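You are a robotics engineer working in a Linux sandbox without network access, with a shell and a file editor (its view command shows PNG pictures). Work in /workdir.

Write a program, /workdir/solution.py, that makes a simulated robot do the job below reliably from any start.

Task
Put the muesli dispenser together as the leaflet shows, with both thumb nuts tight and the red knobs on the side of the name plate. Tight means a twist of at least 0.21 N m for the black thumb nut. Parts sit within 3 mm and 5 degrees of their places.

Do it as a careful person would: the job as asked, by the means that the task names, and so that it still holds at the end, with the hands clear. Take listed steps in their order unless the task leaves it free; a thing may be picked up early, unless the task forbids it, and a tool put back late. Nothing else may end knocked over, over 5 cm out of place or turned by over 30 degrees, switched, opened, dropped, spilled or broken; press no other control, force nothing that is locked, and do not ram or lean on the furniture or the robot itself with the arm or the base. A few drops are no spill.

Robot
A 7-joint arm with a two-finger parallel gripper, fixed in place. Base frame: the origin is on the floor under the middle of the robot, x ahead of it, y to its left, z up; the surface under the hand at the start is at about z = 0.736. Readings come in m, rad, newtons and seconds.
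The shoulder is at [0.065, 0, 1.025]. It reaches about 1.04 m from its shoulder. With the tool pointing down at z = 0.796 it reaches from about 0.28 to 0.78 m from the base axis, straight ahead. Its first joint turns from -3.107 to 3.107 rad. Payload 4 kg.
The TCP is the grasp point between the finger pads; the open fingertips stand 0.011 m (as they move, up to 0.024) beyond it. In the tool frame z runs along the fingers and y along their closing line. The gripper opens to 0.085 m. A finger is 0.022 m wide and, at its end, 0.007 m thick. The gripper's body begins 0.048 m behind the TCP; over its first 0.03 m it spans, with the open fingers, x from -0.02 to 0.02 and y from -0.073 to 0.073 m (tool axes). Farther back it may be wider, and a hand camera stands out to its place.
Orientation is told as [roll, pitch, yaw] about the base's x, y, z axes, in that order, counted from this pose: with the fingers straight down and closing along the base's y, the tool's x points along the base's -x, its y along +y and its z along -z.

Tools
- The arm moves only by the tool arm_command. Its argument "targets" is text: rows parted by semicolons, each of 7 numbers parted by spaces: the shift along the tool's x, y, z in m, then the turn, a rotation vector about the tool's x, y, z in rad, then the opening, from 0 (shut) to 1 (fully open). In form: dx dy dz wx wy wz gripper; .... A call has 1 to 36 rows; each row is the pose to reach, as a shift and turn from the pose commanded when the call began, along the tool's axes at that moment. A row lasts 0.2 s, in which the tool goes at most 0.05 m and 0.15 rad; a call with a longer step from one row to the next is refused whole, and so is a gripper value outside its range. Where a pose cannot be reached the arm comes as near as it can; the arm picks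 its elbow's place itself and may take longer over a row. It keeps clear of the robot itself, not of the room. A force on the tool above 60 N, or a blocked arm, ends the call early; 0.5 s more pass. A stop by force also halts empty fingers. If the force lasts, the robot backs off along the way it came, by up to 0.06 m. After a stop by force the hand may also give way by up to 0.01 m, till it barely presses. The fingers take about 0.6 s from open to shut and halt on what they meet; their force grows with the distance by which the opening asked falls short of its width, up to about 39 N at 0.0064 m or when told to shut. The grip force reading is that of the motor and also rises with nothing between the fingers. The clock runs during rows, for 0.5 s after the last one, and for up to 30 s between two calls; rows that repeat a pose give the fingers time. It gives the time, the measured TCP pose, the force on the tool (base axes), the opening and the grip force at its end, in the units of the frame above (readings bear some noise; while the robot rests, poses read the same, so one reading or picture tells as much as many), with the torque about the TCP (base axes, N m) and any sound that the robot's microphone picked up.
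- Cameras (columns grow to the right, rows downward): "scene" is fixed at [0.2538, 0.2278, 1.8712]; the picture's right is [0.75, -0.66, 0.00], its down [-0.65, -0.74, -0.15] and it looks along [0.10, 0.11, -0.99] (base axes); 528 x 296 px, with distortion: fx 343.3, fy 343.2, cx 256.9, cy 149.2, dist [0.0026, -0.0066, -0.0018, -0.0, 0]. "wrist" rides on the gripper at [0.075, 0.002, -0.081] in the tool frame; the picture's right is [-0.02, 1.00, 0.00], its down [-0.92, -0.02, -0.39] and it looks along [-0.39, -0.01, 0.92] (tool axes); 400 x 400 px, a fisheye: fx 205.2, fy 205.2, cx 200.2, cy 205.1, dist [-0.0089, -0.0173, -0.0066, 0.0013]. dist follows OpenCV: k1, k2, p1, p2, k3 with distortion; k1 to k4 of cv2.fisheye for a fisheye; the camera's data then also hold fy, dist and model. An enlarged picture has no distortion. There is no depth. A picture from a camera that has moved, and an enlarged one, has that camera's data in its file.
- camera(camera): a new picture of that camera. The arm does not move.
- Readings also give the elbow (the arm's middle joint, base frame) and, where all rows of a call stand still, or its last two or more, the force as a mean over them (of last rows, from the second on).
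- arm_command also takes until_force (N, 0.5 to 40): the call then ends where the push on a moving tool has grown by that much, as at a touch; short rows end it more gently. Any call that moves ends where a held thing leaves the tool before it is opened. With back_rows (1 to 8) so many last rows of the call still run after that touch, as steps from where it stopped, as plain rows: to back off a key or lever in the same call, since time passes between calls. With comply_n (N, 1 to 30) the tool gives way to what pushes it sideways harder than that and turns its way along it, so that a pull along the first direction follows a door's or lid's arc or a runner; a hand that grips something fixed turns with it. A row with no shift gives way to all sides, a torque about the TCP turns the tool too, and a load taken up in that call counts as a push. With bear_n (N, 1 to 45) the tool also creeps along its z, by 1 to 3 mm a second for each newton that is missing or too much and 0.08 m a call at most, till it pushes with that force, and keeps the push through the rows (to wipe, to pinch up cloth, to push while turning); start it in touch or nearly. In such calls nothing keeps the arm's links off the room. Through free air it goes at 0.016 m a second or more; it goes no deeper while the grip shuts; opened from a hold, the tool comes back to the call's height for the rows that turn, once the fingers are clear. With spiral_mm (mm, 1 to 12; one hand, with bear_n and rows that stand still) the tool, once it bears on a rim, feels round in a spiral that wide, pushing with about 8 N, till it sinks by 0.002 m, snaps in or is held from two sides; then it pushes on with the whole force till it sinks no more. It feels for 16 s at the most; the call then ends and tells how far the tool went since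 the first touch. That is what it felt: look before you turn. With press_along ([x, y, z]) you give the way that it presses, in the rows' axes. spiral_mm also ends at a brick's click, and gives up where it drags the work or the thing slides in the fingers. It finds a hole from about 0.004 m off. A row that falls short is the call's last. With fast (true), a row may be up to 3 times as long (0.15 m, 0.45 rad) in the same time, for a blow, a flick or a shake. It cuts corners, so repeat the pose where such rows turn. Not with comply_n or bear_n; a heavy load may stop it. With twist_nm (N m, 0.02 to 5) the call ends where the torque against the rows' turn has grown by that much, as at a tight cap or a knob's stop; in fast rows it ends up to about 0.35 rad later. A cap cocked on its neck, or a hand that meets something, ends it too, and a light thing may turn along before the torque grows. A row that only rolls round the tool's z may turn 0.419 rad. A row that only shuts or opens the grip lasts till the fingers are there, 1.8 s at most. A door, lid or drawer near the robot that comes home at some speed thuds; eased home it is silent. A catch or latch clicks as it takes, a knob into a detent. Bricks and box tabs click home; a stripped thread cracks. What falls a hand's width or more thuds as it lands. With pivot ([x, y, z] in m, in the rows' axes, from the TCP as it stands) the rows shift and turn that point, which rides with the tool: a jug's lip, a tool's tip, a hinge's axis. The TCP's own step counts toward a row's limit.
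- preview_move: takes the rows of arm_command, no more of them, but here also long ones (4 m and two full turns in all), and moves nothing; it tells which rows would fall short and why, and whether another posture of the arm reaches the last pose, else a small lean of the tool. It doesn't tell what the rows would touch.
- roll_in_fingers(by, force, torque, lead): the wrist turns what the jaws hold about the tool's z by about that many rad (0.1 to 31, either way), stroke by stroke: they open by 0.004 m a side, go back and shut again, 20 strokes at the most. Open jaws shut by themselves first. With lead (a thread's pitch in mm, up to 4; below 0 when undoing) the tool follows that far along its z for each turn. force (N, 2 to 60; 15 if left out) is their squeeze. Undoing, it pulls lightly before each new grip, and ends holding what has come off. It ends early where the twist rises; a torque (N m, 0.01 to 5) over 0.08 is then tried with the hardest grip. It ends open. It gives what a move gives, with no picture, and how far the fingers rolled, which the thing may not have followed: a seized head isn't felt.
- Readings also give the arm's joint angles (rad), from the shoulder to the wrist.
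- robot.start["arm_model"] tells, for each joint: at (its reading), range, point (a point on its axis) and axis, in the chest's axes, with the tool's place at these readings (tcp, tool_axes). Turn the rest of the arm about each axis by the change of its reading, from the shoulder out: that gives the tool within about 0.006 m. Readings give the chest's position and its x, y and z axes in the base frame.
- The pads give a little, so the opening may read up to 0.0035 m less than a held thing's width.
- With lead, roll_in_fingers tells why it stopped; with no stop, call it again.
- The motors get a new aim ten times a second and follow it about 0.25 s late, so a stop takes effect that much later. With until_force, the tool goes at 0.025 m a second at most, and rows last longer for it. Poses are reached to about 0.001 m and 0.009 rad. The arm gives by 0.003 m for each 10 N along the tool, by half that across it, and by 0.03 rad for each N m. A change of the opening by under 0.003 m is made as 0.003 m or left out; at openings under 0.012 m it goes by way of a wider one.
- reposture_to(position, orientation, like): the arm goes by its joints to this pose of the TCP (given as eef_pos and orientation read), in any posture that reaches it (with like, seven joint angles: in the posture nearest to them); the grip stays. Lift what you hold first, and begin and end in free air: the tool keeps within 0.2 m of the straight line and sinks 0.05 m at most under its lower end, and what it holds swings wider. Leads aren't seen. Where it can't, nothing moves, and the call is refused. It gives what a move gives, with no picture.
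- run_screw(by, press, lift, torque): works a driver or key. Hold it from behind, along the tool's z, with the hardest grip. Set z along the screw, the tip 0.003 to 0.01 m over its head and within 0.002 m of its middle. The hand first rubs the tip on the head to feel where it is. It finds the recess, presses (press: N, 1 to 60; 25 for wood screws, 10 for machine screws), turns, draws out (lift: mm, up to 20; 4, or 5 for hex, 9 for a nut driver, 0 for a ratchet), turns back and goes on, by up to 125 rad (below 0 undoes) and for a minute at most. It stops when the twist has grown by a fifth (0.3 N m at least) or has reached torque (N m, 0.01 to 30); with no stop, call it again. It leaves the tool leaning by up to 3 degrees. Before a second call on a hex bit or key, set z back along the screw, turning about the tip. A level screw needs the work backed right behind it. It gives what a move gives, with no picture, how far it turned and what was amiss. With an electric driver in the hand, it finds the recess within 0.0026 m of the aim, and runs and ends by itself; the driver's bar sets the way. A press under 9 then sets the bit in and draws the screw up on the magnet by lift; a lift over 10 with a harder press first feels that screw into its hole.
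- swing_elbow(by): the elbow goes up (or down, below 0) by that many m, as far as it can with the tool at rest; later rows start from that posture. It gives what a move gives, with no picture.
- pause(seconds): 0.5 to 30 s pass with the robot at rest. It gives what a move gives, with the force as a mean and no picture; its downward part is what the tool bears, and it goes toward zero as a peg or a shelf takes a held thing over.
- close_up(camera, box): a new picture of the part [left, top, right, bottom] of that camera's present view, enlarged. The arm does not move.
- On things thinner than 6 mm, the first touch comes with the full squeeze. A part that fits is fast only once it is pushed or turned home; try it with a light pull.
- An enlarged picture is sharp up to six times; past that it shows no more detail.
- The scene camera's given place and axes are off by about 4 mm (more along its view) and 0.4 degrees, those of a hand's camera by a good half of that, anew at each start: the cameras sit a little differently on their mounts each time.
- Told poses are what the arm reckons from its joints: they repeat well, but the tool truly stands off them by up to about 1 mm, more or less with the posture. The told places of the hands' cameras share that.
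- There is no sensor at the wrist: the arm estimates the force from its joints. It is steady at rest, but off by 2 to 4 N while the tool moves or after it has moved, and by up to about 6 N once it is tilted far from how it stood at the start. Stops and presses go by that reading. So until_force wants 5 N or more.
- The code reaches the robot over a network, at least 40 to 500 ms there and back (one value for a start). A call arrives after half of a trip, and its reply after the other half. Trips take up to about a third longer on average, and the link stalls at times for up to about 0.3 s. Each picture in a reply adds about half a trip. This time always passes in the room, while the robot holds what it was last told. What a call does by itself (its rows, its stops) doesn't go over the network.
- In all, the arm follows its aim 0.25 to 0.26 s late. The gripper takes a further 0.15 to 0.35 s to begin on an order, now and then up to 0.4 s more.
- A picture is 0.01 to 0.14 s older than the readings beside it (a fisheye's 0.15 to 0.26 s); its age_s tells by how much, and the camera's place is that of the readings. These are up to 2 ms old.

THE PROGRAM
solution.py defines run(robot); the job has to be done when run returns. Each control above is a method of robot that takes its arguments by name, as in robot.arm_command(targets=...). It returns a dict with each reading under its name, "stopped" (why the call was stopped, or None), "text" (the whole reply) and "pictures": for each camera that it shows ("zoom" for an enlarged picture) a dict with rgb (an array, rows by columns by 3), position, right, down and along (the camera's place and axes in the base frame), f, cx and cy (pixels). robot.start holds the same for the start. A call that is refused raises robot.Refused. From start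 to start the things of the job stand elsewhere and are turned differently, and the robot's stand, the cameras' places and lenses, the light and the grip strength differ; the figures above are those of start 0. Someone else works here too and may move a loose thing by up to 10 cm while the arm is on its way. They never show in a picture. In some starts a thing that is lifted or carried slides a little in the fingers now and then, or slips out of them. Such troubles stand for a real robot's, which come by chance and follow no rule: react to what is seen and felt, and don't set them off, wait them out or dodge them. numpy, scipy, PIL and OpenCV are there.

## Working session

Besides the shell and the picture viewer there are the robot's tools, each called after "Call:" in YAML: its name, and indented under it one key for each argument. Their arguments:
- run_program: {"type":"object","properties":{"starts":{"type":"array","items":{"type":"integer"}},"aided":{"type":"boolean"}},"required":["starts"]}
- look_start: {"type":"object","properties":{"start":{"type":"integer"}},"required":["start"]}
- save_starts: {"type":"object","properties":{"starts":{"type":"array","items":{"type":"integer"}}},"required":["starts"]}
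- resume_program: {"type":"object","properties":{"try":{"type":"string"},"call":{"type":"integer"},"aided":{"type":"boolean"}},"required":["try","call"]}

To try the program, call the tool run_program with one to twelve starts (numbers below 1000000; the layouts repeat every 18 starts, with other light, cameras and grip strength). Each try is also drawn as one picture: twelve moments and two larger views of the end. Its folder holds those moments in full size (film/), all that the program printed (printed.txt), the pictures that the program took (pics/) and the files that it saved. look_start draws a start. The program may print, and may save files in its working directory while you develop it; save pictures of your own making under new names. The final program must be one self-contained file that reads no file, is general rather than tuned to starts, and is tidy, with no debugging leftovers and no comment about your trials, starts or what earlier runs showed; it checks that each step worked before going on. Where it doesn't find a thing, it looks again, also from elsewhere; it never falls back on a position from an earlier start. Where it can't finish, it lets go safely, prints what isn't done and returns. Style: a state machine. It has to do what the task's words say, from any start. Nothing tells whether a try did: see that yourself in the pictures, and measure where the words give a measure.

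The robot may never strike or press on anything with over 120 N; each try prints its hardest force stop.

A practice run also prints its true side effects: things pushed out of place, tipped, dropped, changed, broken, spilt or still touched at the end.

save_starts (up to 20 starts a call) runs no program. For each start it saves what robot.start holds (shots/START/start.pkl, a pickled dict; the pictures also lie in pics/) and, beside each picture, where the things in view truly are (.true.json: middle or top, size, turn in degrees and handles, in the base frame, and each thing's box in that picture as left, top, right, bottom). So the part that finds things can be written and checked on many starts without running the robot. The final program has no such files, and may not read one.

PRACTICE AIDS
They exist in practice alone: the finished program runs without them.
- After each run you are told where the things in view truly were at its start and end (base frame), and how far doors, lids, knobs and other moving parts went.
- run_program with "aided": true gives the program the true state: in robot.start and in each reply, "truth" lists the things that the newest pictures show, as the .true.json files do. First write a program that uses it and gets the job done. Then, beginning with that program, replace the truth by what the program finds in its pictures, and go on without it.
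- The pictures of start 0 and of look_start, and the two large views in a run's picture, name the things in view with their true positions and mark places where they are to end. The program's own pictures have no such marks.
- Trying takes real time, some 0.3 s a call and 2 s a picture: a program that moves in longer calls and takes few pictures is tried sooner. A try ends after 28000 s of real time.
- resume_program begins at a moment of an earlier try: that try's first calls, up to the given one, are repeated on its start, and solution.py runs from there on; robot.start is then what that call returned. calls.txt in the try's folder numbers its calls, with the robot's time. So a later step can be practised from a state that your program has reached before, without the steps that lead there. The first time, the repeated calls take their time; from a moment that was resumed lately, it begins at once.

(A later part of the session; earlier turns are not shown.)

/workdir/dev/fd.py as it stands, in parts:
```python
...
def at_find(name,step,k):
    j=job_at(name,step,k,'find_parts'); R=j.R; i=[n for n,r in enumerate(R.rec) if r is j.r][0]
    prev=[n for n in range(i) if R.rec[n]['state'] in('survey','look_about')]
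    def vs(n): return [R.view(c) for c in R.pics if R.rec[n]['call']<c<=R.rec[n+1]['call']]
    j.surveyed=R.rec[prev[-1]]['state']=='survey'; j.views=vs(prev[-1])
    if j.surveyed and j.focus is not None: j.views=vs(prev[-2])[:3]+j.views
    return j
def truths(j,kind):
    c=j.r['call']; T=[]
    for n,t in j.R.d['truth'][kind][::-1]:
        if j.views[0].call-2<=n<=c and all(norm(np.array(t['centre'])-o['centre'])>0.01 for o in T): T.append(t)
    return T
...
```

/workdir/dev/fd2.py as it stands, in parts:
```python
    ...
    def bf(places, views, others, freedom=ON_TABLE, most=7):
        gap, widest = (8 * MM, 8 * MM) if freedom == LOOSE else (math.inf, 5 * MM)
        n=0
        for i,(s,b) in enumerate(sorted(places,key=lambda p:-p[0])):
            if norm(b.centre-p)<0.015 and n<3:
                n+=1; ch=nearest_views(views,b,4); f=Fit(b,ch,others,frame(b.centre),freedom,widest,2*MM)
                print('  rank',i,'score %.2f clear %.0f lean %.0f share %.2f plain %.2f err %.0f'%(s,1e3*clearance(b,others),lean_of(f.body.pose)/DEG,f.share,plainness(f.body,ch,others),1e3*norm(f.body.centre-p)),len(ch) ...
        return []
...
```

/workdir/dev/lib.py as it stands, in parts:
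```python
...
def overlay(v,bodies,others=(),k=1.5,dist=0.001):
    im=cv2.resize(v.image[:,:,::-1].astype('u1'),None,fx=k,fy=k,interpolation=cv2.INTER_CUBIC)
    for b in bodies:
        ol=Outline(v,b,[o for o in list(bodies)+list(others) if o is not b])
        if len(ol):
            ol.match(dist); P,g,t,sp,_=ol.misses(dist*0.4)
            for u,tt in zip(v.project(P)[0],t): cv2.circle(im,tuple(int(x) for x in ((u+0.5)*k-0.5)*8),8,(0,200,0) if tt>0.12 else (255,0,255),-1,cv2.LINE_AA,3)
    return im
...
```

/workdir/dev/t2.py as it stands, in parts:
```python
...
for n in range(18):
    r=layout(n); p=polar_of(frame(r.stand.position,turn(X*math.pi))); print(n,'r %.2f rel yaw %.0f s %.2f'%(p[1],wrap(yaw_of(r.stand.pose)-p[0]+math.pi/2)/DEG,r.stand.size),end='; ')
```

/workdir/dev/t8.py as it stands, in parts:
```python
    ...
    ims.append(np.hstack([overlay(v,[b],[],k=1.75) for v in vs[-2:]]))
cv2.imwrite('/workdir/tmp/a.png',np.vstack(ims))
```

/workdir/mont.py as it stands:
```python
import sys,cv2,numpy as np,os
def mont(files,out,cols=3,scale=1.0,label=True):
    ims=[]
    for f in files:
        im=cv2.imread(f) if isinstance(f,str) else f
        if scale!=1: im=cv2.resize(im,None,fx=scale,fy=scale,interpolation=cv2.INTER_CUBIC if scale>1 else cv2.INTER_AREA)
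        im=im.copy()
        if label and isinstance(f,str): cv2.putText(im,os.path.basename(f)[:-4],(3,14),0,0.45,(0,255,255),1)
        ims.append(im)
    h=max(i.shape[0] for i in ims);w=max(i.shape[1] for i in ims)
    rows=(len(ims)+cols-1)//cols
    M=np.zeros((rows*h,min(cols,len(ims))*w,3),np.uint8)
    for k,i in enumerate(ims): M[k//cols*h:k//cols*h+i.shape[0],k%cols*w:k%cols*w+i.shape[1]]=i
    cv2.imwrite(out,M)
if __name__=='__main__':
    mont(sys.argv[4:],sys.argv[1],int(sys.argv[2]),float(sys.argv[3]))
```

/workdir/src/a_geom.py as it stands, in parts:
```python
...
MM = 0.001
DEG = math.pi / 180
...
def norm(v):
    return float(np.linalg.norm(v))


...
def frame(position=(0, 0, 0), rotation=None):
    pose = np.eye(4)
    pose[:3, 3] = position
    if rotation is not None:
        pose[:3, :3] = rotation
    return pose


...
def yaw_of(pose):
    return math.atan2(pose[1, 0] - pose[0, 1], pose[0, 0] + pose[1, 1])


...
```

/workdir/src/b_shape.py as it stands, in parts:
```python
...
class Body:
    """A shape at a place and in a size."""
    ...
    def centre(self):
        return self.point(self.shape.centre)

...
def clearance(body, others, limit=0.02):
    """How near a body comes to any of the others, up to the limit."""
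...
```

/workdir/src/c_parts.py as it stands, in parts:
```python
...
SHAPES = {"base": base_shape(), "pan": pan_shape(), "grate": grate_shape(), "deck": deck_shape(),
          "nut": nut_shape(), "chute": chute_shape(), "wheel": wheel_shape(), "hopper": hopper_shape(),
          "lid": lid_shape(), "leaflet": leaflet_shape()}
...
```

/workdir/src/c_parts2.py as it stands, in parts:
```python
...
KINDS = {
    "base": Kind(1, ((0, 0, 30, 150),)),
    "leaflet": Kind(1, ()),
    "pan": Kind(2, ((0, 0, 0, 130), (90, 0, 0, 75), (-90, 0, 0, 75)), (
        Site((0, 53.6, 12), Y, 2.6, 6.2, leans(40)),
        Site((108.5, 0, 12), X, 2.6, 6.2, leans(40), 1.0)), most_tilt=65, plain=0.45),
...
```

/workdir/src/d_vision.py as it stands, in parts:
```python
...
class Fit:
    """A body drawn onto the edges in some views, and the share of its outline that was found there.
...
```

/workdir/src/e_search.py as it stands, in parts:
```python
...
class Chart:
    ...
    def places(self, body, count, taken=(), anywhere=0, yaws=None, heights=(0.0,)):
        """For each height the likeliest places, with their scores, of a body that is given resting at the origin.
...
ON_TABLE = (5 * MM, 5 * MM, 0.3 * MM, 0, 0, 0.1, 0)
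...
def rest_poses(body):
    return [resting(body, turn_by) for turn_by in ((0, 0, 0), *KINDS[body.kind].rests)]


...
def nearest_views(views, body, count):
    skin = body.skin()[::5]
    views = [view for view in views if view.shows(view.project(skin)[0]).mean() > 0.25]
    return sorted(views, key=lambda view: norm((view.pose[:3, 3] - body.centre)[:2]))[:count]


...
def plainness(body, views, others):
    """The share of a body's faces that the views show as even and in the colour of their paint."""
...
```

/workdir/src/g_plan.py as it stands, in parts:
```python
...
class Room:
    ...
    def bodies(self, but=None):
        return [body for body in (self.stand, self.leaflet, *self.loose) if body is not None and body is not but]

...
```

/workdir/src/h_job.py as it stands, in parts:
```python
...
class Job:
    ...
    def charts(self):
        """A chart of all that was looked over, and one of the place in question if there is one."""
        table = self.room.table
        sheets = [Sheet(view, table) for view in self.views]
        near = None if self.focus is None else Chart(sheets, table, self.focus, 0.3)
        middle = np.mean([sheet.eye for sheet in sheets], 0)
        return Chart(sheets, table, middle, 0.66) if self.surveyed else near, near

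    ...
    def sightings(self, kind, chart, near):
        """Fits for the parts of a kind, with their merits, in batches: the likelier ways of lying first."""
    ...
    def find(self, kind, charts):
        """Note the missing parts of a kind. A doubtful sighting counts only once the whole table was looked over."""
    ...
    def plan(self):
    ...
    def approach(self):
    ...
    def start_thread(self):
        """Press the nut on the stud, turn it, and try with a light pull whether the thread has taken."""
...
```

```bash
cd /workdir && cat src/d_vision.py
```

```text
# -------------------------------------------------------------------- vision

class Lens:
    """One camera: its data, how it truly sits against its told place, and the colour in which it shows the table."""

    def __init__(self, name, picture):
        self.name, self.data = name, picture
        self.error, self.ground = np.eye(4), None

    def pixel(self, local):
        """Where a point in the camera's axes shows in the whole picture."""
        data, side = self.data, max(norm(local[:2]), 1e-9)
        angle = math.atan2(side, local[2])
        if data.get("model") == "fisheye":
            spread = angle * (1 + sum(k * angle ** (2 * i + 2) for i, k in enumerate(data["dist"])))
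        else:
            spread = math.tan(min(angle, 1.4))
        return np.array([data["cx"], data["cy"]]) + data["f"] * spread * local[:2] / side

    def box(self, local, radius):
        """The part of the whole picture that, enlarged and straightened, shows a ball about the point."""
        angles, halves = np.arctan2(local[:2], local[2]), np.arctan2(radius, np.hypot(local[:2], local[2]))
        low, high = np.tan(np.clip([angles - halves, angles + halves], (-1.05, -0.95), (1.05, 0.8)))
        pixels = np.array([[self.pixel(np.array([x, y, 1])) for x in (low[0], high[0])] for y in (low[1], high[1])])
        first = np.array([pixels[:, 0, 0].max(), pixels[0, :, 1].max()])
        last = np.array([pixels[:, 1, 0].min(), pixels[1, :, 1].min()])
        middle, half = (first + last) / 2, np.maximum((last - first) / 2, 10)
        box = np.clip(np.concatenate([middle - half, middle + half]), 0, np.tile(self.data["rgb"].shape[1::-1], 2))
        return [int(value) for value in box.round()]


def told_pose(picture):
    axes = np.array([picture["right"], picture["down"], picture["along"]], float).T
    left, _, right = np.linalg.svd(axes)
    return frame(picture["position"], left @ right)


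class View:
    """An enlarged picture, with the hand as it stood then."""

    def __init__(self, picture, lens, hand):
        self.lens, self.hand, self.told = lens, hand, told_pose(picture)
        self.focal, self.middle = picture["f"], np.array([picture["cx"], picture["cy"]])
        self.image = cv2.GaussianBlur(picture["rgb"].astype(np.float32), (0, 0), 0.7)
        self.limits = np.array(self.image.shape[1::-1])

    @property
    def pose(self):
        return self.told @ self.lens.error

    def project(self, points):
        local = carry(inverse(self.pose), points)
        depth = np.maximum(local[..., 2], 1e-4)
        return self.focal * local[..., :2] / depth[..., None] + self.middle, depth

    def rays(self, pixels):
        return unit(level((pixels - self.middle) / self.focal, 1)) @ self.pose[:3, :3].T

    def shows(self, pixels, margin=3):
        return ((pixels > margin) & (pixels < self.limits - 1 - margin)).all(-1)

    def colours(self, pixels):
        return cv2.remap(self.image, pixels.astype(np.float32), None, cv2.INTER_LINEAR,
                         borderMode=cv2.BORDER_REPLICATE)

    def first_hits(self, pixels, bodies):
        eye, rays = self.pose[:3, 3], self.rays(pixels)
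        depth, paint = np.full(len(rays), 9.0), np.full(len(rays), PLAIN)
        for body in bodies:
            offset = body.centre - eye
            if (offset @ offset - (rays @ offset) ** 2 < body.reach ** 2).any():
                body.first_hits(eye, rays, depth, paint)
        return depth, paint


class Outline:
    """The edge points of a body that a view should show, and the contrast expected across each."""

    def __init__(self, view, body, others):
        self.view, self.body = view, body
        shape, eye = body.shape, view.pose[:3, 3]
        points, directions = body.skin(), shape.directions @ body.pose[:3, :3].T
        radii = (shape.radii * body.size * MM)[:, None]
        side = np.cross(directions, points - eye)
        sine = np.clip(radii / np.maximum(np.linalg.norm(side, axis=1, keepdims=True), 1e-6), -1, 1)
        points = points + radii * (unit(side) * np.sqrt(1 - sine ** 2) + np.cross(directions, unit(side)) * sine)
        pixels, depth = view.project(points)
        run = (view.project(points + directions * 1e-4)[0] - pixels) * (depth / view.focal / 1e-4)[:, None]
        index = np.flatnonzero(view.shows(pixels) & (np.linalg.norm(run, axis=1) > 0.2))
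        points, pixels, depth = points[index], pixels[index], depth[index]
        normals = unit(run[index][:, ::-1] * (1, -1))
        step = normals * np.maximum(0.8, 0.45 * MM * view.focal / depth)[:, None]
        distance = np.linalg.norm(points - eye, axis=1)

        def both_sides(bodies, times=1):
            found = view.first_hits(np.vstack([pixels - times * step, pixels + times * step]), bodies)
            return found[0].reshape(2, -1), found[1].reshape(2, -1)

        own, own_paint = both_sides([body])
        rest, rest_paint = both_sides(others)
        paint = np.where(own < rest, own_paint, rest_paint)
        slack = 4 * MM + np.sqrt(2 * np.abs(radii[index, 0]) * np.linalg.norm(step, axis=1) * depth / view.focal)
        behind = own.max(0) > distance + slack
        painted = (own_paint[0] != own_paint[1]) & (np.abs(own - distance).min(0) < slack)
        covered = np.minimum(rest, both_sides([view.hand], 5)[0]).min(0) < distance - slack
        drawn = shape.always[index] & ((own.min(0) > distance - slack) | body.seen_through(eye, points))
        keep = (behind & (own.min(0) < distance + slack) | painted | drawn) & ~covered
        keep &= drawn | (paint != DARK).any(0)
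        dark, red = (paint == DARK).astype(int) - (paint == WHITE), (paint == RED).astype(int)
        self.index = index[keep]
        self.local, self.normals = body.local(points[keep]), normals[keep]
        self.lighter = np.sign(dark[0] - dark[1])[keep]
        self.redder = np.where(self.lighter == 0, (red[1] - red[0])[keep], 0)
        self.outward = np.zeros(len(self.local), int)
        if shape.glossy:
            plain = [(both_sides(others, times)[1] == PLAIN).all(0) for times in (5, 10, 15, 20)]
            self.outward = self.lighter * np.all(plain, 0)[keep]
        self.found = self.strength = None

    def __len__(self):
        return len(self.local)

    def contrasts(self, span):
        """How much of the expected contrast there is at each pixel step across each edge point."""
        pixels = self.view.project(self.body.point(self.local))[0]
        across = pixels[:, None] + self.normals[:, None] * np.arange(-span - 1, span + 2)[:, None]
        run = (self.normals[:, ::-1] * (1, -1))[:, None]
        colours = sum(self.view.colours(across + run * k) for k in (-2.4, -1.2, 0, 1.2, 2.4)) / 5
        light = cv2.blur(colours.mean(2), (15, 1), borderType=cv2.BORDER_REPLICATE)[:, 1:-1] + 25
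        change = (colours[:, 2:] - colours[:, :-2]) / light[..., None]
        contrast = np.sqrt(change.mean(2) ** 2 + 3 * change.var(2))
        redness = change[..., 0] - change[..., 1:].mean(2)
        contrast = np.where(self.redder[:, None] != 0, 1.5 * self.redder[:, None] * redness, contrast)
        lighter = (self.lighter - self.outward)[:, None]
        contrast = np.where(lighter != 0, lighter * change[..., 0], contrast)
        return pixels, contrast * self.view.shows(across[:, 1:-1], 1)

    def match(self, distance):
        """Note the strongest picture edges within that distance of each edge point."""
        scale = self.view.focal / np.median(self.view.project(self.body.point(self.local))[1])
        band = int(np.clip(9 * MM * scale, 4, 20)) if self.outward.any() else 0
        span = int(np.clip(distance * scale, 4, 40)) + band
        pixels, contrast = self.contrasts(span)
        left, mid, right = contrast[:, :-2], contrast[:, 1:-1], contrast[:, 2:]
        peaks = np.where((mid >= left) & (mid > right) & (mid > 0.035), mid, 0)
        for side in SIDES if band else ():
            # A glossy thing is full of glints; the last strong edge before the plain ground is its rim.
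            rows = peaks[self.outward == side, ::side]
            beyond = np.max([np.roll(rows, -k, 1) for k in range(1, band + 1)], 0)
            rows = rows * (beyond < rows / 2) * (rows > rows.max(1, keepdims=True) / 2)
            rows[:, -band:] = 0
            peaks[self.outward == side, ::side] = rows
        fine = np.clip((left - right) / (2 * np.minimum(left - 2 * mid + right, -1e-6)), -0.5, 0.5)
        best = np.argsort(-peaks, axis=1)[:, :4]
        peaks = np.take_along_axis(peaks, best, 1)
        self.strength = peaks / (peaks + 0.12) * np.sqrt(peaks / (peaks[:, :1] + 1e-9))
        self.found = (pixels * self.normals).sum(1)[:, None] + best + np.take_along_axis(fine, best, 1) - span + 1

    def misses(self, blur):
        """For each point: pixels to its edge, the trust in that edge, and pixels gained per shift."""
        view = self.view
        points = self.body.point(self.local)
        pixels, depth = view.project(points)
        gaps = self.found - (pixels * self.normals).sum(1)[:, None]
        spread = np.maximum(blur * view.focal / depth, 0.7)
        trust = self.strength * np.exp(-0.5 * (gaps / spread[:, None]) ** 2)
        best = trust.argmax(1)[:, None]
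        trust = np.take_along_axis(trust, best, 1)[:, 0]
        slope = np.column_stack([self.normals * view.focal, -((pixels - view.middle) * self.normals).sum(1)])
        slope = slope / depth[:, None] @ view.pose[:3, :3].T
        return points, np.take_along_axis(gaps, best, 1)[:, 0], trust, spread, slope


def twist_columns(pose, points, slope):
    """Pixels gained per shift and turn of a frame, in its own axes."""
    return np.hstack([slope @ pose[:3, :3], np.cross(points - pose[:3, 3], slope) @ pose[:3, :3]])


def twisted(pose, twist):
    return pose @ frame(twist[:3], turn(twist[3:6]))


def narrowing(widest, finest):
    """Search distances for the rounds of a fit."""
    return np.geomspace(widest, finest, 2 + int(math.log(widest / finest) / 0.42))


def outlines_of(body, views, others, distance):
    outlines = [outline for outline in (Outline(view, body, others) for view in views) if len(outline) > 3]
    for outline in outlines:
        outline.match(distance)
    return outlines


class Fit:
    """A body drawn onto the edges in some views, and the share of its outline that was found there.

    The body may shift along and turn about the axes of a frame, and grow, by about the seven freedoms.
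    """

    def __init__(self, body, views, others, about, freedom, widest=4 * MM, finest=0.0):
        self.body = body = body.at(body.pose)
        finest = max(finest, body.shape.blur * MM)
        self.share, self.trust, self.count = 0.0, 0.0, 0
        rider, moved = inverse(about) @ body.pose, np.zeros(7)
        stiffness = np.diag(np.maximum(freedom, 1e-7) ** -2.0)
        for distance in narrowing(widest, finest):
            outlines = outlines_of(body, views, others, distance)
            # Points on one edge err together, so many of them tell little more than a few.
            weight = 40 / (40 + sum(map(len, outlines))) * distance / finest
            for _ in range(3 if outlines else 0):
                normal, pull, trusts = stiffness.copy(), -stiffness @ moved, []
                for outline in outlines:
                    points, gaps, trust, spread, slope = outline.misses(distance * 0.4)
                    growth = ((points - body.position) * slope).sum(1) / body.size
                    columns = np.column_stack([twist_columns(about, points, slope), growth])
                    weighted = columns.T * (weight * trust / spread ** 2)
                    normal, pull = normal + weighted @ columns, pull + weighted @ gaps
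                    trusts.extend(trust)
                step = np.linalg.solve(normal, pull)
                about, moved = twisted(about, step), moved + step
                body.pose, body.size = about @ rider, body.size + step[6]
                self.share, self.count = float(np.mean(np.array(trusts) > 0.12)), len(trusts)
                self.trust = float(np.mean(trusts))


def best_seen(fits):
    return max(fits, key=lambda fit: fit.share + fit.trust)


def likelier(expected, other, margin=0.1):
    """The expected fit, unless the other one is clearly better seen."""
    margin *= 2 if other.body.shape.glossy else 1
    return other if other.share > expected.share + margin and other.trust > 1.03 * expected.trust else expected


def slides(held, pinch):
    """Small moves that a pinched part may have made: down, swung between the pads, or sagged across them."""
    step = min(5 * MM / np.linalg.norm(held.corners() - pinch[:3, 3], axis=1).max(), 7 * DEG)
    axes = (X, Y) if KINDS[held.kind].sags else (Y,)
    turns = [frame(rotation=turn(axis * step * times)) for axis in axes for times in (1, -1, 3, -3)]
    return [frame(-UP * drop * MM) for drop in (3.5, 7, 10.5, 14)] + [pinch @ by @ inverse(pinch) for by in turns]


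def fit_in_fingers(held, pinch, freedom, views, others):
    """A fit of a held part near to how it was gripped, or else where it has slid to; and whether it has."""
    widest, glares = max(4 * MM, 0.07 * held.reach), KINDS[held.kind].glares
    fit = first = Fit(held, views, others, pinch, freedom, widest)
    if glares:
        # Glare hides true edges and adds false ones, so it takes more to show that such a part has moved.
        fit = first = likelier(Fit(held, views, others, pinch, np.array(freedom) / 3, widest), fit)
    for _ in range(3):
        if fit.share > (0.58 if glares else 0.82):
            break
        tries = [Fit(held.at(by @ held.pose), views, others, pinch, freedom, widest) for by in slides(held, pinch)]
        slid = best_seen(tries + [Fit(held, views, others, pinch, 3 * np.array(freedom), 2 * widest)])
        if likelier(fit, slid, 0.06) is fit:
            break
        fit, held = slid, slid.body
    return fit, fit is not first


def calibrate(lens, bodies, views, others):
    """Find how the camera sits, and the common size and table height of bodies seen from several sides."""
    first_view = 8 + 3 * len(bodies)
    freedom = np.concatenate([[3 * MM] * 3, [0.005] * 3, [0.05, 0.01], [0.01, 0.01, 0.1] * len(bodies),
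                              ([0.35 * MM] * 3 + [0.001] * 3) * len(views)])
    moved = np.zeros(len(freedom))
    moved[:6] = *lens.error[:3, 3], *turn_vector(lens.error[:3, :3])
    for distance in narrowing(12 * MM, 0.7 * MM):
        outlines = [outline for body in bodies for outline in
                    outlines_of(body, views, [b for b in bodies + others if b is not body], distance)]
        for _ in range(4):
            normal, pull = np.diag(freedom ** -2), -moved / freedom ** 2
            for outline in outlines:
                body, view = outline.body, outline.view
                points, gaps, trust, spread, slope = outline.misses(distance * 0.4)
                camera = -twist_columns(view.pose, points, slope)
                own = twist_columns(frame(body.position), points, slope)
                growth = ((points - body.position) * slope).sum(1) / body.size
                columns = np.column_stack([camera, growth, own[:, [2, 0, 1, 5]], camera])
                index = np.r_[0:8, 8 + 3 * bodies.index(body) + np.arange(3),
                              first_view + 6 * views.index(view) + np.arange(6)]
                weighted = columns.T * (0.5 * trust / spread ** 2)
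                normal[np.ix_(index, index)] += weighted @ columns
                pull[index] += weighted @ gaps
            step = np.linalg.solve(normal, pull)
            moved += step
            lens.error = twisted(lens.error, step)
            for body, (x, y, yaw) in zip(bodies, step[8:first_view].reshape(-1, 3)):
                body.pose = frame(body.position + (x, y, step[7]), turn(UP * yaw) @ body.pose[:3, :3])
                body.size += step[6]
            for view, twist in zip(views, step[first_view:].reshape(-1, 6)):
                view.told = twisted(view.told, twist)
```

```bash
cd /workdir && cat dev/fd.py && cat > dev/t227.py <<'EOF'
from fd import *
j=at_find('025_start227','pan',0)
ch=j.charts()
for kind in ("deck", "pan", "grate", "hopper", "lid"): j.find(kind,ch)
ims=[]
for b,S in enumerate(j.sightings('chute',*ch)):
    for m,f in S:
        V=nearest_views(j.views,f.body,4)
        print(b,'merit %.2f share %.2f n %d'%(m,f.share,f.count),f.body.centre,len(V),'plain %.2f'%plainness(f.body,V,j.room.bodies()), 'yaw %.0f'%(yaw_of(f.body.pose)/DEG))
        if norm(f.body.centre[:2]-(0.585,-0.45))<0.02 or norm(f.body.centre[:2]-(0.694,0.189))<0.02: ims+=[overlay(v,[f.body],j.room.bodies(),k=1) for v in V[:3]]
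cv2.imwrite('/workdir/tmp/a.png',mont(ims[:6],3)) if True else 0
EOF
cat dev/mont.py; cd dev && python3 t227.py
```

```text
from rp import *
def at_find(name,step,k):
    j=job_at(name,step,k,'find_parts'); R=j.R; i=[n for n,r in enumerate(R.rec) if r is j.r][0]
    prev=[n for n in range(i) if R.rec[n]['state'] in('survey','look_about')]
    def vs(n): return [R.view(c) for c in R.pics if R.rec[n]['call']<c<=R.rec[n+1]['call']]
    j.surveyed=R.rec[prev[-1]]['state']=='survey'; j.views=vs(prev[-1])
    if j.surveyed and j.focus is not None: j.views=vs(prev[-2])[:3]+j.views
    return j
def truths(j,kind):
    c=j.r['call']; T=[]
    for n,t in j.R.d['truth'][kind][::-1]:
        if j.views[0].call-2<=n<=c and all(norm(np.array(t['centre'])-o['centre'])>0.01 for o in T): T.append(t)
    return T
def crops(j,p,rad,bodies=(),n=4):
    vs=sorted([v for v in j.views if v.shows(v.project(np.array([p]))[0])[0]],key=lambda v:norm((v.pose[:3,3]-p)[:2]))[:n]; out=[]
    for v in vs:
        u,d=v.project(np.array([p])); r=rad*v.focal/d[0]; k=150/r
        im=overlay(v,bodies,[b for b in j.room.bodies() if norm(b.centre-p)>0.02],k=min(k,4)); s=k/min(k,4); u=u[0]*min(k,4)
        out.append(cv2.warpAffine(im,np.array([[s,0,150-s*u[0]],[0,s,150-s*u[1]]]),(300,300)))
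    return np.hstack(out+[np.zeros((300,300,3),'u1')]*(n-len(out)))
if __name__=='__main__':
    rows=[]
    for a in sys.argv[1:]:
        name,step,k=a.split(':'); j=at_find(name,step,int(k)); kind=j.step.kind
        known=[b for b in j.room.loose if b.kind==kind]; t0=time.time()
        T=[t for t in truths(j,kind) if all(norm(b.centre-t['centre'])>0.02 for b in known) and not (t['tilt']<2 and t['centre'][2]>j.room.table+0.11)]
        F=j.find(kind,j.charts())
        print(a,'surv',j.surveyed,'true',[(t['centre'],t['tilt']) for t in T],'found',[(f.body.centre,round(lean_of(f.body.pose)/DEG),round(f.share,2)) for f in F],'t%.0f'%(time.time()-t0),flush=True)
        for t in T[:1]: rows.append(crops(j,np.array(t['centre']),max(Body(kind,SHAPES[kind],frame(),1).reach*1.2,0.05),[f.body for f in F]))
    if rows: cv2.imwrite('/workdir/tmp/m.png',np.vstack(rows))
0 merit 1.36 share 0.71 n 828 [0.695 0.188 0.775] 2 plain 0.52 yaw 9
0 merit 1.48 share 0.84 n 1620 [0.359 0.459 0.775] 4 plain 0.57 yaw -2
0 merit 1.14 share 0.61 n 364 [ 0.582 -0.45   0.775] 2 plain 0.97 yaw 31
1 merit 1.25 share 0.60 n 962 [0.695 0.183 0.775] 2 plain 0.56 yaw 90
1 merit 1.19 share 0.57 n 1116 [0.692 0.193 0.775] 2 plain 0.53 yaw 76
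1 merit 1.37 share 0.82 n 460 [ 0.585 -0.45   0.76 ] 2 plain 0.92 yaw -60
1 merit 1.03 share 0.51 n 1501 [0.349 0.459 0.775] 3 plain 0.53 yaw 173cat: dev/mont.py: No such file or directory
Traceback (most recent call last):
  File "/workdir/dev/t227.py", line 11, in <module>
    cv2.imwrite('/workdir/tmp/a.png',mont(ims[:6],3)) if True else 0
                                     ~~~~^^^^^^^^^^^
  File "/workdir/mont.py", line 14, in mont
    cv2.imwrite(out,M)
    ~~~~~~~~~~~^^^^^^^
cv2.error: OpenCV(4.12.0) :-1: error: (-5:Bad argument) in function 'imwrite'
> Overload resolution failed:
>  - Expected 'filename' to be a str or path-like object
>  - Expected 'filename' to be a str or path-like object
```

```bash
cd /workdir && cat mont.py && sed -i "s#^cv2.imwrite.*#mont(ims[:6],'/workdir/tmp/a.png')#" dev/t227.py && cd dev && python3 t227.py >/dev/null
```

```text
import sys,cv2,numpy as np,os
def mont(files,out,cols=3,scale=1.0,label=True):
    ims=[]
    for f in files:
        im=cv2.imread(f) if isinstance(f,str) else f
        if scale!=1: im=cv2.resize(im,None,fx=scale,fy=scale,interpolation=cv2.INTER_CUBIC if scale>1 else cv2.INTER_AREA)
        im=im.copy()
        if label and isinstance(f,str): cv2.putText(im,os.path.basename(f)[:-4],(3,14),0,0.45,(0,255,255),1)
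        ims.append(im)
    h=max(i.shape[0] for i in ims);w=max(i.shape[1] for i in ims)
    rows=(len(ims)+cols-1)//cols
    M=np.zeros((rows*h,min(cols,len(ims))*w,3),np.uint8)
    for k,i in enumerate(ims): M[k//cols*h:k//cols*h+i.shape[0],k%cols*w:k%cols*w+i.shape[1]]=i
    cv2.imwrite(out,M)
if __name__=='__main__':
    mont(sys.argv[4:],sys.argv[1],int(sys.argv[2]),float(sys.argv[3]))
```

View /workdir/tmp/a.png

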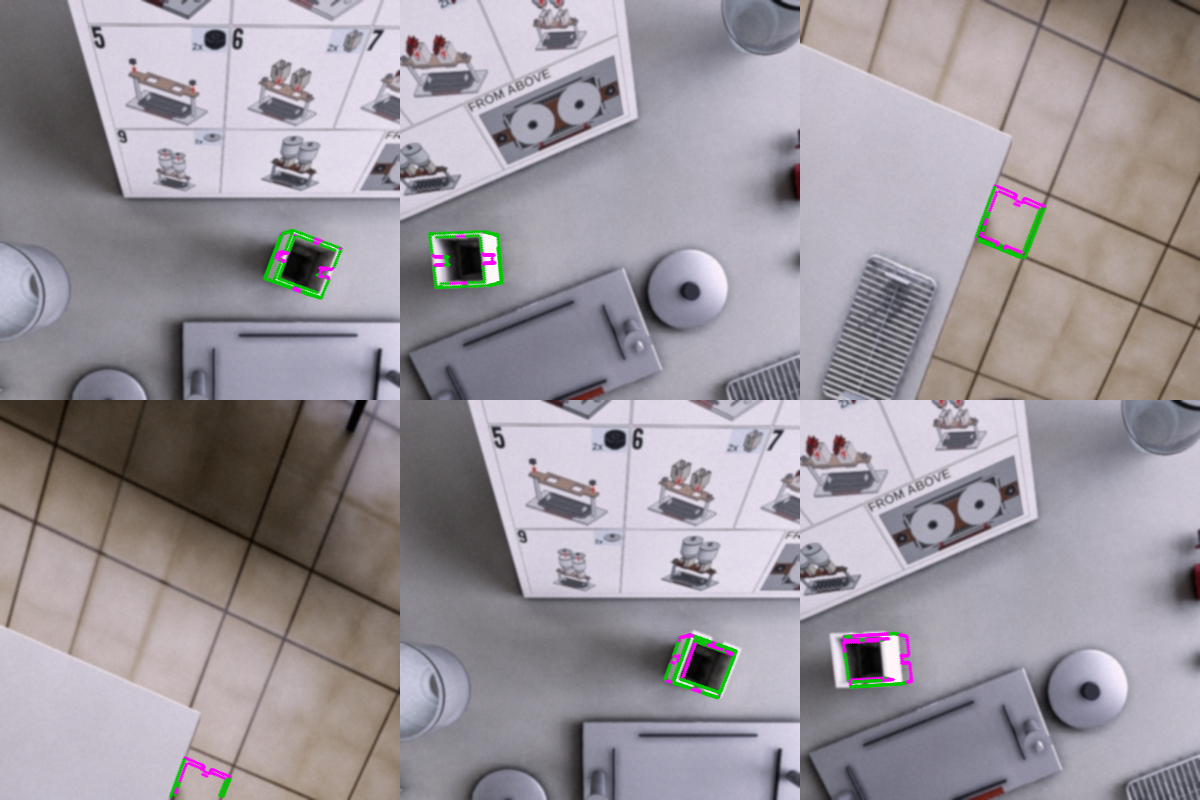

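```bash
cd /workdir && grep -l "part is caught" runs/*/log.txt; grep -A4 "part is caught" runs/*/log.txt | grep -v NEWPLACE | cut -c1-170 | head -40; echo; grep -h "  found" runs/02[0-5]_*/log.txt | awk '{print $2}' | sort | uniq -c; python3 - <<'EOF'
import re,glob,numpy as np
S={}
for f in sorted(glob.glob('/workdir/runs/0[12]*/log.txt')):
    T=open(f).read()
    m=re.search(r'== find_parts \[pan\].*?\n(.*?)==',T,re.S)
    if not m: continue
    for k,l,s in re.findall(r'found (\w+) .*? lean (\d+) share ([\d.]+)',m.group(1)):
        S.setdefault(k,[]).append(float(s))
        if int(l)>1 or float(s)<0.66: print(f.split('/')[-2],k,l,s)
for k in S: print(k,len(S[k]),np.percentile(S[k],[0,2,10,50]))
N=[]
for f in sorted(glob.glob('/workdir/runs/02*/log.txt')):
    T=open(f).read()
    for b in re.findall(r'== start_thread[^=]*== plan[^=]*== approach([^=]*)',T):
        N+=[(float(s),'LOOSE' in l) for s,l in re.findall(r'fit_part\d+ nut ([\d.]+)/(.*)',b)]
N=np.array(N); print(len(N),np.percentile(N[:,0],[0,1,5,25,50]),N[:,1].sum())
EOF
```

```text
runs/019_start153/log.txt
runs/025_start227/log.txt
runs/019_start153/log.txt:!! TROUBLE lift right nut the part is caught
runs/019_start153/log.txt-== recover [right nut] call 444 cpu 112
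runs/019_start153/log.txt-   c445 t702 arm_ 12 [513.6 289.  913.2] F [ -1.   5. -11.] Tz 0.04 w25.6 g31 q3567 [-0.6  0.4  1.2 -0.2] STOP in row 5: the force on the tool c
runs/019_start153/log.txt-   c446 t704 arm_ 8 [513.5 289.  913.2] F [-2.  2. -2.] Tz 0.02 w25.6 g32 q3567 [-0.6  0.4  1.2 -0.2] STOP in row 5: the force on the tool chang
runs/019_start153/log.txt-   c447 t706 arm_ [514.4 289.2 913. ] F [0. 3. 2.] Tz -0.02 w40.8 g0 q3567 [-0.6  0.4  1.2 -0.2]  
--
runs/025_start227/log.txt:!! TROUBLE lift right nut the part is caught
runs/025_start227/log.txt-== recover [right nut] call 364 cpu 134

    121 chute
     57 deck
     59 grate
    118 hopper
    117 lid
    113 nut
     59 pan
    119 wheel
016_start108 pan 0 0.63
016_start116 pan 0 0.58
016_start116 chute 0 0.65
017_start113 pan 0 0.63
017_start119 pan 0 0.56
017_start120 pan 0 0.58
017_start122 nut 90 0.68
018_start131 pan 0 0.60
018_start135 pan 0 0.59
018_start140 pan 0 0.65
018_start141 pan 0 0.59
018_start142 pan 0 0.57
019_start150 pan 0 0.62
019_start150 chute 0 0.35
019_start152 pan 0 0.65
019_start153 pan 0 0.59
020_start168 pan 0 0.63
020_start168 hopper 0 0.60
020_start170 pan 0 0.54
020_start177 pan 0 0.58
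020_start178 pan 0 0.64
022_start189 pan 0 0.58
022_start196 pan 0 0.52
024_start203 pan 0 0.56
024_start210 pan 0 0.57
024_start212 pan 0 0.58
024_start214 pan 0 0.64
024_start215 pan 0 0.60
024_start219 nut 0 0.63
025_start221 pan 0 0.58
025_start227 chute 90 0.82
025_start228 pan 0 0.60
deck 82 [0.87   0.8962 0.91   0.94  ]
pan 81 [0.52  0.552 0.58  0.73 ]
grate 82 [0.74   0.7662 0.8    0.88  ]
hopper 164 [0.6   0.71  0.773 0.86 ]
lid 164 [0.7    0.8326 0.9    0.95  ]
chute 164 [0.35   0.7026 0.76   0.86  ]
wheel 164 [0.74   0.8026 0.853  0.9   ]
nut 164 [0.63   0.7152 0.77   0.85  ]
181 [0.16  0.686 0.75  0.81  0.85 ] 3.0
```

```bash
cd /workdir && grep -v "^   c" runs/025_start232/log.txt | sed -n 1,45p | cut -c1-150; cat > dev/t232.py <<'EOF'
from fd import *
import lib
lib.SEEN=0.3
ims=[]
for name in sys.argv[1:]:
    j=at_find(name,'pan',0)
    ch=j.charts()
    j.find('deck',ch)
    KINDS['pan'].plain=0
    for b,S in enumerate(j.sightings('pan',*ch)):
        for m,f in S:
            V=nearest_views(j.views,f.body,4)
            print(name,b,'merit %.2f share %.2f n %d'%(m,f.share,f.count),f.body.centre,len(V),'plain %.2f'%plainness(f.body,V,j.room.bodies()), 'yaw %.0f'%(yaw_of(f.body.pose)/DEG))
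        if b==0:
            T=truths(j,'pan')[0]['centre']; f=min(S,key=lambda s:norm(s[1].body.centre-T))[1]; print('true',T)
            ims+=[overlay(v,[f.body],j.room.bodies(),k=1) for v in (nearest_views(j.views,f.body,4)*3)[:3]]
mont(ims,'/workdir/tmp/a.png')
EOF
cd dev; python3 t232.py 025_start232 022_start196
```

```text
== unfold [pan] call 3 cpu 1
== survey [pan] call 4 cpu 1
== find_base [pan] call 30 cpu 1
== calibrate [pan] call 30 cpu 10
== find_parts [pan] call 40 cpu 13
  found deck [280.5 272.3 737. ] lean 0 share 0.95 cpu 2
  found grate [569.3  35.3 746.9] lean 0 share 0.92 cpu 2
  found hopper [196.7 736.9 795. ] lean 0 share 0.88 cpu 1
  found hopper [720.7  86.9 795. ] lean 0 share 0.82 cpu 1
  found lid [236.4 545.1 749.1] lean 0 share 0.97 cpu 1
  found lid [557.1 196.8 749.1] lean 0 share 0.96 cpu 1
  found chute [500.9 501.5 774. ] lean 0 share 0.99 cpu 1
  found chute [-53.5 563.7 774. ] lean 0 share 0.91 cpu 1
  found wheel [845.4 189.8 749.1] lean 0 share 0.91 cpu 2
  found wheel [317.  664.8 749.1] lean 0 share 0.89 cpu 2
  found nut [138.7 627.2 739.9] lean 0 share 0.88 cpu 0
  found nut [434.1 107.5 739.9] lean 0 share 0.89 cpu 0
!! TROUBLE find_parts pan not in sight: pan
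== recover [pan] call 40 cpu 27
== survey [pan] call 41 cpu 27
== review [pan] call 68 cpu 27
== find_parts [pan] call 68 cpu 28
  found pan [ 67.2 449.5 740.8] lean 0 share 0.73 cpu 1
  find0 pan 0.73/273 moved [ 1.1 -9.6 -0. ] [-0.   0.  -3.5] true [ 0.2  0.5 -0.2] tilt 0/0.0 yaw -0.2 
== choose [pan] call 68 cpu 31
== plan [pan] call 68 cpu 31
== approach [pan] call 68 cpu 32
  grip pan cost 0.00 w 2.4 polar [ 87. 495. 762.   0.   0.  68.] 
  fit_part1 pan 0.90/290 moved [ 2.1 -0.5 -0.2] [ 0.   0.  -0.1] true [ 2.  -0.9 -0.4] tilt 0/0.0 yaw -0.3 
  fit_part2 pan 0.88/525 moved [-0.1  0.  -0.1] [-0.   0.  -0.1] true [ 1.9 -0.8 -0.5] tilt 0/0.0 yaw -0.3 
== grasp [pan] call 78 cpu 32
== lift [pan] call 80 cpu 32
  fit_load3 pan 0.96/152 moved [-1.5  0.1  0.6] [-0.4 -0.2 -0.1] true [0.9 0.3 0.4] tilt 0/0.2 yaw -0.6 
== bring [pan] call 84 cpu 32
## NEWPLACE pan [375. 384. 795.] yaw 138.0 tilt 1 call 85
== align [pan] call 85 cpu 32
  fit_load4 pan 0.97/152 moved [-1.5  0.1 -0.1] [ 0.3  0.1 -0. ] true [ 0.7 -0.4 -0.6] tilt 1/0.7 yaw -0.3 
  fit_stand5 base 0.94/271 moved [ 0.6 -0.5 -0.2] [-0. -0.  0.] true [ 0.2 -1.2 -0.2] tilt 0/0.0 yaw 0.4 
  OFF [-0.9  1.5 40.9] [0.6 0.4 0.3] 
  fit_load6 pan 0.98/151 moved [-1.5  0.1 -0.1] [ 0.3  0.1 -0. ] true [ 0.1 -0.5 -0.9] tilt 1/0.5 yaw 0.2 
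  fit_stand7 base 0.89/211 moved [ 0.6 -0.5 -0.1] [-0.  -0.  -0.1] true [ 0.2 -1.2 -0.1] tilt 0/0.0 yaw 0.3 
  OFF [ 0.2 -0.6 16.5] [ 0.2 -0.4 -0.1] 
== insert [pan] call 92 cpu 33
  fit_load8 pan 0.97/104 moved [-1.5  0.1 -0.2] [ 0.3  0.  -0. ] true [ 0.3 -0.4 -0.2] tilt 0/0.3 yaw 0.3 
  fit_stand9 base 0.95/234 moved [ 0.4 -0.5  0.1] [-0. -0. -0.] true [ 0.1 -1.   0.1] tilt 0/0.0 yaw 0.4 
025_start232 0 merit 1.01 share 0.49 n 313 [0.069 0.452 0.741] 4 plain 0.88 yaw 153
025_start232 0 merit 0.77 share 0.44 n 262 [0.068 0.449 0.741] 4 plain 0.85 yaw 155
025_start232 0 merit 0.72 share 0.41 n 389 [-0.142  0.764  0.741] 3 plain 0.23 yaw 53
025_start232 0 merit 0.64 share 0.34 n 303 [0.066 0.451 0.741] 4 plain 0.85 yaw 155
025_start232 0 merit 0.87 share 0.57 n 247 [-0.269  0.677  0.741] 2 plain 0.04 yaw 143
025_start232 0 merit 0.68 share 0.39 n 244 [ 0.416 -0.062  0.741] 2 plain 0.04 yaw 143
true [0.067, 0.449, 0.741]
025_start232 2 merit 0.99 share 0.39 n 340 [0.372 0.387 0.753] 4 plain 0.02 yaw -43
022_start196 0 merit 1.00 share 0.52 n 343 [0.065 0.453 0.741] 4 plain 0.89 yaw 155
022_start196 0 merit 0.77 share 0.45 n 365 [0.07  0.45  0.741] 4 plain 0.87 yaw 155
022_start196 0 merit 0.88 share 0.59 n 331 [-0.136  0.769  0.741] 2 plain 0.59 yaw 54
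022_start196 0 merit 0.66 share 0.37 n 377 [0.067 0.457 0.741] 4 plain 0.88 yaw 153
022_start196 0 merit 1.00 share 0.73 n 234 [-0.253  0.61   0.741] 2 plain 0.37 yaw 54
true [0.067, 0.449, 0.741]
022_start196 2 merit 0.96 share 0.36 n 387 [0.367 0.385 0.753] 4 plain 0.00 yaw -43
```

View /workdir/tmp/a.png

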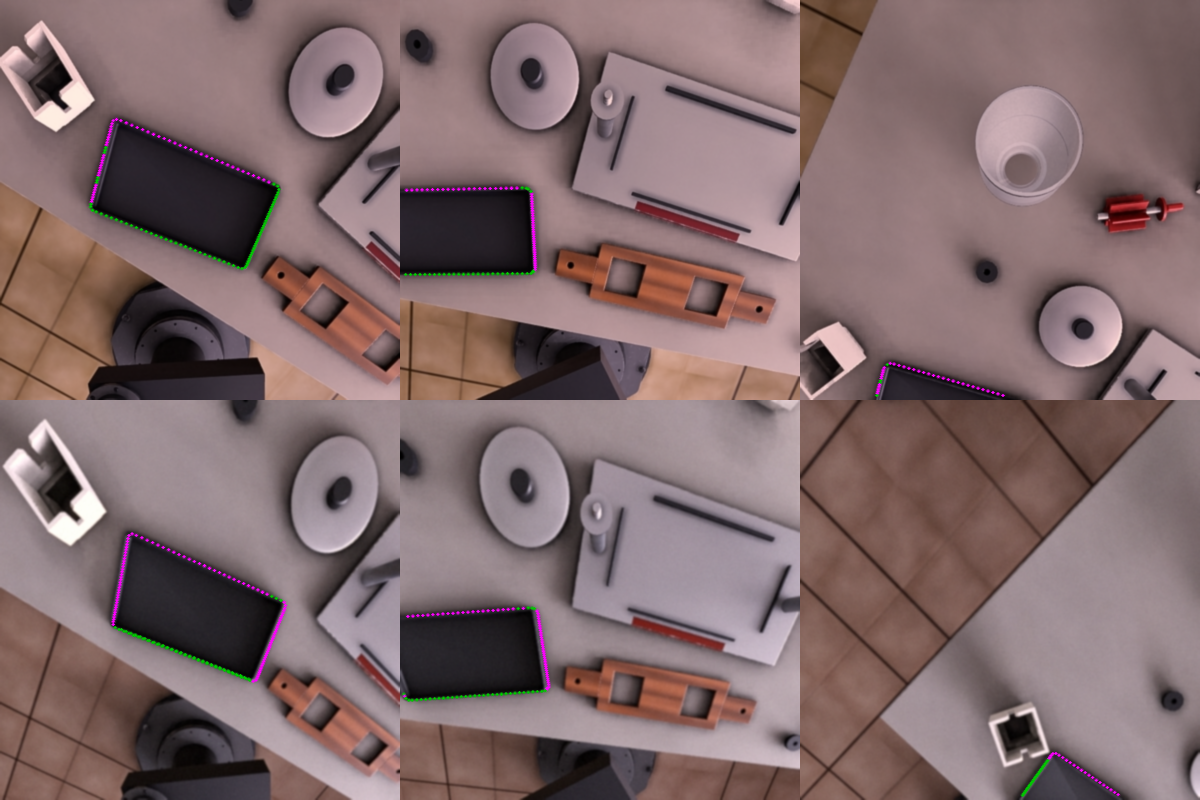

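```bash
cd /workdir && grep -n "blur" src/*.py | cut -c1-170; cat > dev/pan3.py <<'EOF'
from fd import *
import lib
for name in sys.argv[1:]:
    try: j=at_find(name,'pan',0)
    except Exception as e: continue
    ch=j.charts()[0]; T=truths(j,'pan')[0]['centre']; ob=j.room.bodies()
    body=Body('pan',SHAPES['pan'],frame(),j.room.stand.size); out=[]
    P=[p for p in ch.places(rest_poses(body)[0],6,ob) if p[0]>0.2 and clearance(p[1],ob)>-6*MM]
    for wide,fin in ((5,2),(6,3),(8,4)):
        t=[0];p=[0]
        for s,b in P:
            V=nearest_views(j.views,b,4); f=Fit(b,V,ob,frame(b.centre),ON_TABLE,wide*MM,fin*MM)
            if plainness(f.body,V,ob)>0.45: (t if norm(f.body.centre-T)<0.008 else p).append(f.share)
        out.append('%.2f/%.2f'%(max(t),max(p)))
    print(name[-3:],*out,end=' | ',flush=True)
EOF
cd dev; (python3 pan3.py 025_start232 022_start196 025_start221 025_start228 024_start203 024_start210 > ../tmp/o1 &  python3 pan3.py 024_start212 024_start215 022_start189 020_start170 020_start177 025_start222 > ../tmp/o2; wait); cat ../tmp/o1 ../tmp/o2
```

```text
src/b_shape.py:41:    """A thing's form in mm: convex solids, and points on the edges that a camera may see, to within the blur.
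src/b_shape.py:46:    def __init__(self, spacing, blur=0.75, glossy=False, openings=((0, 0),)):
src/b_shape.py:47:        self.spacing, self.blur, self.glossy, self.openings = spacing, blur, glossy, openings
src/c_parts.py:36:    shape = Shape(7, blur=2.0, glossy=True)
src/c_parts.py:51:    shape = Shape(3, blur=1.2)
src/c_parts.py:78:    shape = Shape(1.5, blur=0.6)
src/d_vision.py:130:        light = cv2.blur(colours.mean(2), (15, 1), borderType=cv2.BORDER_REPLICATE)[:, 1:-1] + 25
src/d_vision.py:160:    def misses(self, blur):
src/d_vision.py:166:        spread = np.maximum(blur * view.focal / depth, 0.7)
src/d_vision.py:204:        finest = max(finest, body.shape.blur * MM)
232 0.49/0.00 0.58/0.00 0.77/0.00 | 196 0.52/0.59 0.54/0.59 0.66/0.60 | 221 0.58/0.22 0.67/0.00 0.84/0.00 | 228 0.59/0.00 0.68/0.00 0.74/0.00 | 203 0.57/0.48 0.68/0.49 0.71/0.56 | 210 0.58/0.00 0.60/0.00 0.70/0.00 | 212 0.59/0.00 0.64/0.00 0.71/0.00 | 215 0.62/0.19 0.69/0.20 0.83/0.00 | 189 0.58/0.38 0.60/0.40 0.70/0.42 | 170 0.58/0.00 0.61/0.00 0.74/0.00 | 177 0.57/0.21 0.59/0.27 0.71/0.36 | 222 0.77/0.00 0.77/0.00 0.77/0.00 | 
```

```bash
cd /workdir && for s in 223 224 225 226 228; do echo "-- $s"; grep -B3 -A14 "!! TROUBLE" runs/025_start$s/log.txt | grep -v "^   c" | grep -v "^== \(review\|recover\|plan\|choose\)" | cut -c1-150; done
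```

```text
-- 223
## NEWPLACE wheel [435.  76. 750.] yaw 85.0 tilt 0 call 493
  fit_part111 wheel 0.50/1298 moved [ 0. -0.  0.] [ 0. -0. -0.] true [-0.1 -0.1 -0.8] tilt 0/0.0 yaw 0.2 
!! TROUBLE approach right wheel the wheel is not where it was
== look_about [right wheel] call 496 cpu 117
== find_parts [right wheel] call 502 cpu 117
  found wheel [435.2  75.7 749.2] lean 0 share 0.90 cpu 1
  find112 wheel 0.90/1205 moved [-3.4  0.8  0.1] [ 0.  -0.   2.6] true [ 0.2 -0.3 -0.8] tilt 0/0.0 yaw 0.4 
== approach [right wheel] call 502 cpu 119
  grip wheel cost 0.50 w 7.4 polar [ 10. 419. 765.   0.  -0. -15.] 
-- 224
  fit_part0 pan 0.65/227 moved [ 3.9  7.  -3.9] [-1.3 -2.6  0.5] true [-254.6  371.1   -2.6] tilt 0/2.9 yaw -4.6 LOOSE
  fit_part1 pan 0.39/465 moved [-0.8 -0.  -0.8] [-0.8 -0.5 -0.1] true [-254.1  370.5   -3.4] tilt 0/3.8 yaw -4.7 LOOSE
!! TROUBLE approach pan the pan is not where it was
== look_about [pan] call 51 cpu 28
== find_parts [pan] call 57 cpu 28
== survey [pan] call 57 cpu 67
--
== lift [deck] call 168 cpu 127
!! TROUBLE lift deck stopped in row 7: the held thing left the tool; the commanded pose is now the measured one
== look_about [deck] call 171 cpu 127
== find_parts [deck] call 177 cpu 128
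  found deck [398.3 102.1 745.6] lean 0 share 0.95 cpu 1
  find29 deck 0.95/1391 moved [-0.4 -0.9  0. ] [ 0.   0.  -0.5] true [0.3 0.1 0.6] tilt 0/0.0 yaw -0.3 
== approach [deck] call 177 cpu 129
-- 225
== lift [pan] call 54 cpu 28
!! TROUBLE lift pan the part is not seen in the fingers
== set_down [pan] call 59 cpu 30
  fit_load2 pan 0.32/127 moved [ 0.8  0.1 -0.5] [ 0.3 -0.3  0. ] true [41.6 73.5 -0.1] tilt 0/0.7 yaw 0.4 
== approach [pan] call 67 cpu 31
  grip pan cost 0.00 w 2.6 polar [ 56. 547. 771.   0.   0.   4.] 
  fit_part3 pan 0.34/293 moved [ 0.2  3.7 -0. ] [ 0.   0.  -1.6] true [44.5 72.1 -0.3] tilt 0/0.0 yaw -0.6 
!! TROUBLE approach pan the pan is not where it was
== look_about [pan] call 73 cpu 31
== find_parts [pan] call 79 cpu 32
  found pan [279.4 405.1 749.8] lean 0 share 0.76 cpu 1
  find4 pan 0.76/373 moved [-2.7 -0.5 -0. ] [-0.  -0.   0.3] true [ 0.4 -0.9 -0.2] tilt 0/0.0 yaw -0.5 
== approach [pan] call 79 cpu 33
  grip pan cost 0.10 w 2.6 polar [ 55. 461. 771.   0.  -0.   3.] 
-- 226
## NEWPLACE grate [408. 440. 764.] yaw 177.0 tilt 0 call 113
  fit_part18 grate 0.47/1492 moved [ 0.  -0.1  0.1] [-0.   0.   0.1] true [ -6.8 -82.3   0.2] tilt 0/0.0 yaw 2.1 
!! TROUBLE approach grate the grate is not where it was
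== look_about [grate] call 117 cpu 40
== find_parts [grate] call 123 cpu 40
  found grate [407.4 439.3 763.9] lean 0 share 0.91 cpu 1
  find19 grate 0.91/1585 moved [-1.2  0.9 -0. ] [ 0.   0.  -0.4] true [-0.6 -0.7 -0.1] tilt 0/0.0 yaw 0.1 
== approach [grate] call 123 cpu 42
  grip grate cost 0.10 w 2.9 polar [ 44. 604. 788.  27. -29.  43.] 
-- 228
## NEWPLACE lid [ 68. 695. 755.] yaw 42.0 tilt 0 call 616
!! TROUBLE grasp right lid the fingers missed
== look_about [right lid] call 619 cpu 168
== find_parts [right lid] call 625 cpu 168
  found lid [ 69.8 695.3 754.5] lean 0 share 0.96 cpu 0
  find150 lid 0.96/1278 moved [ 0.7 -2.1  0. ] [ 0.  0. -1.] true [ 1.8  0.3 -0.5] tilt 0/0.0 yaw 2.0 
== approach [right lid] call 625 cpu 169
```

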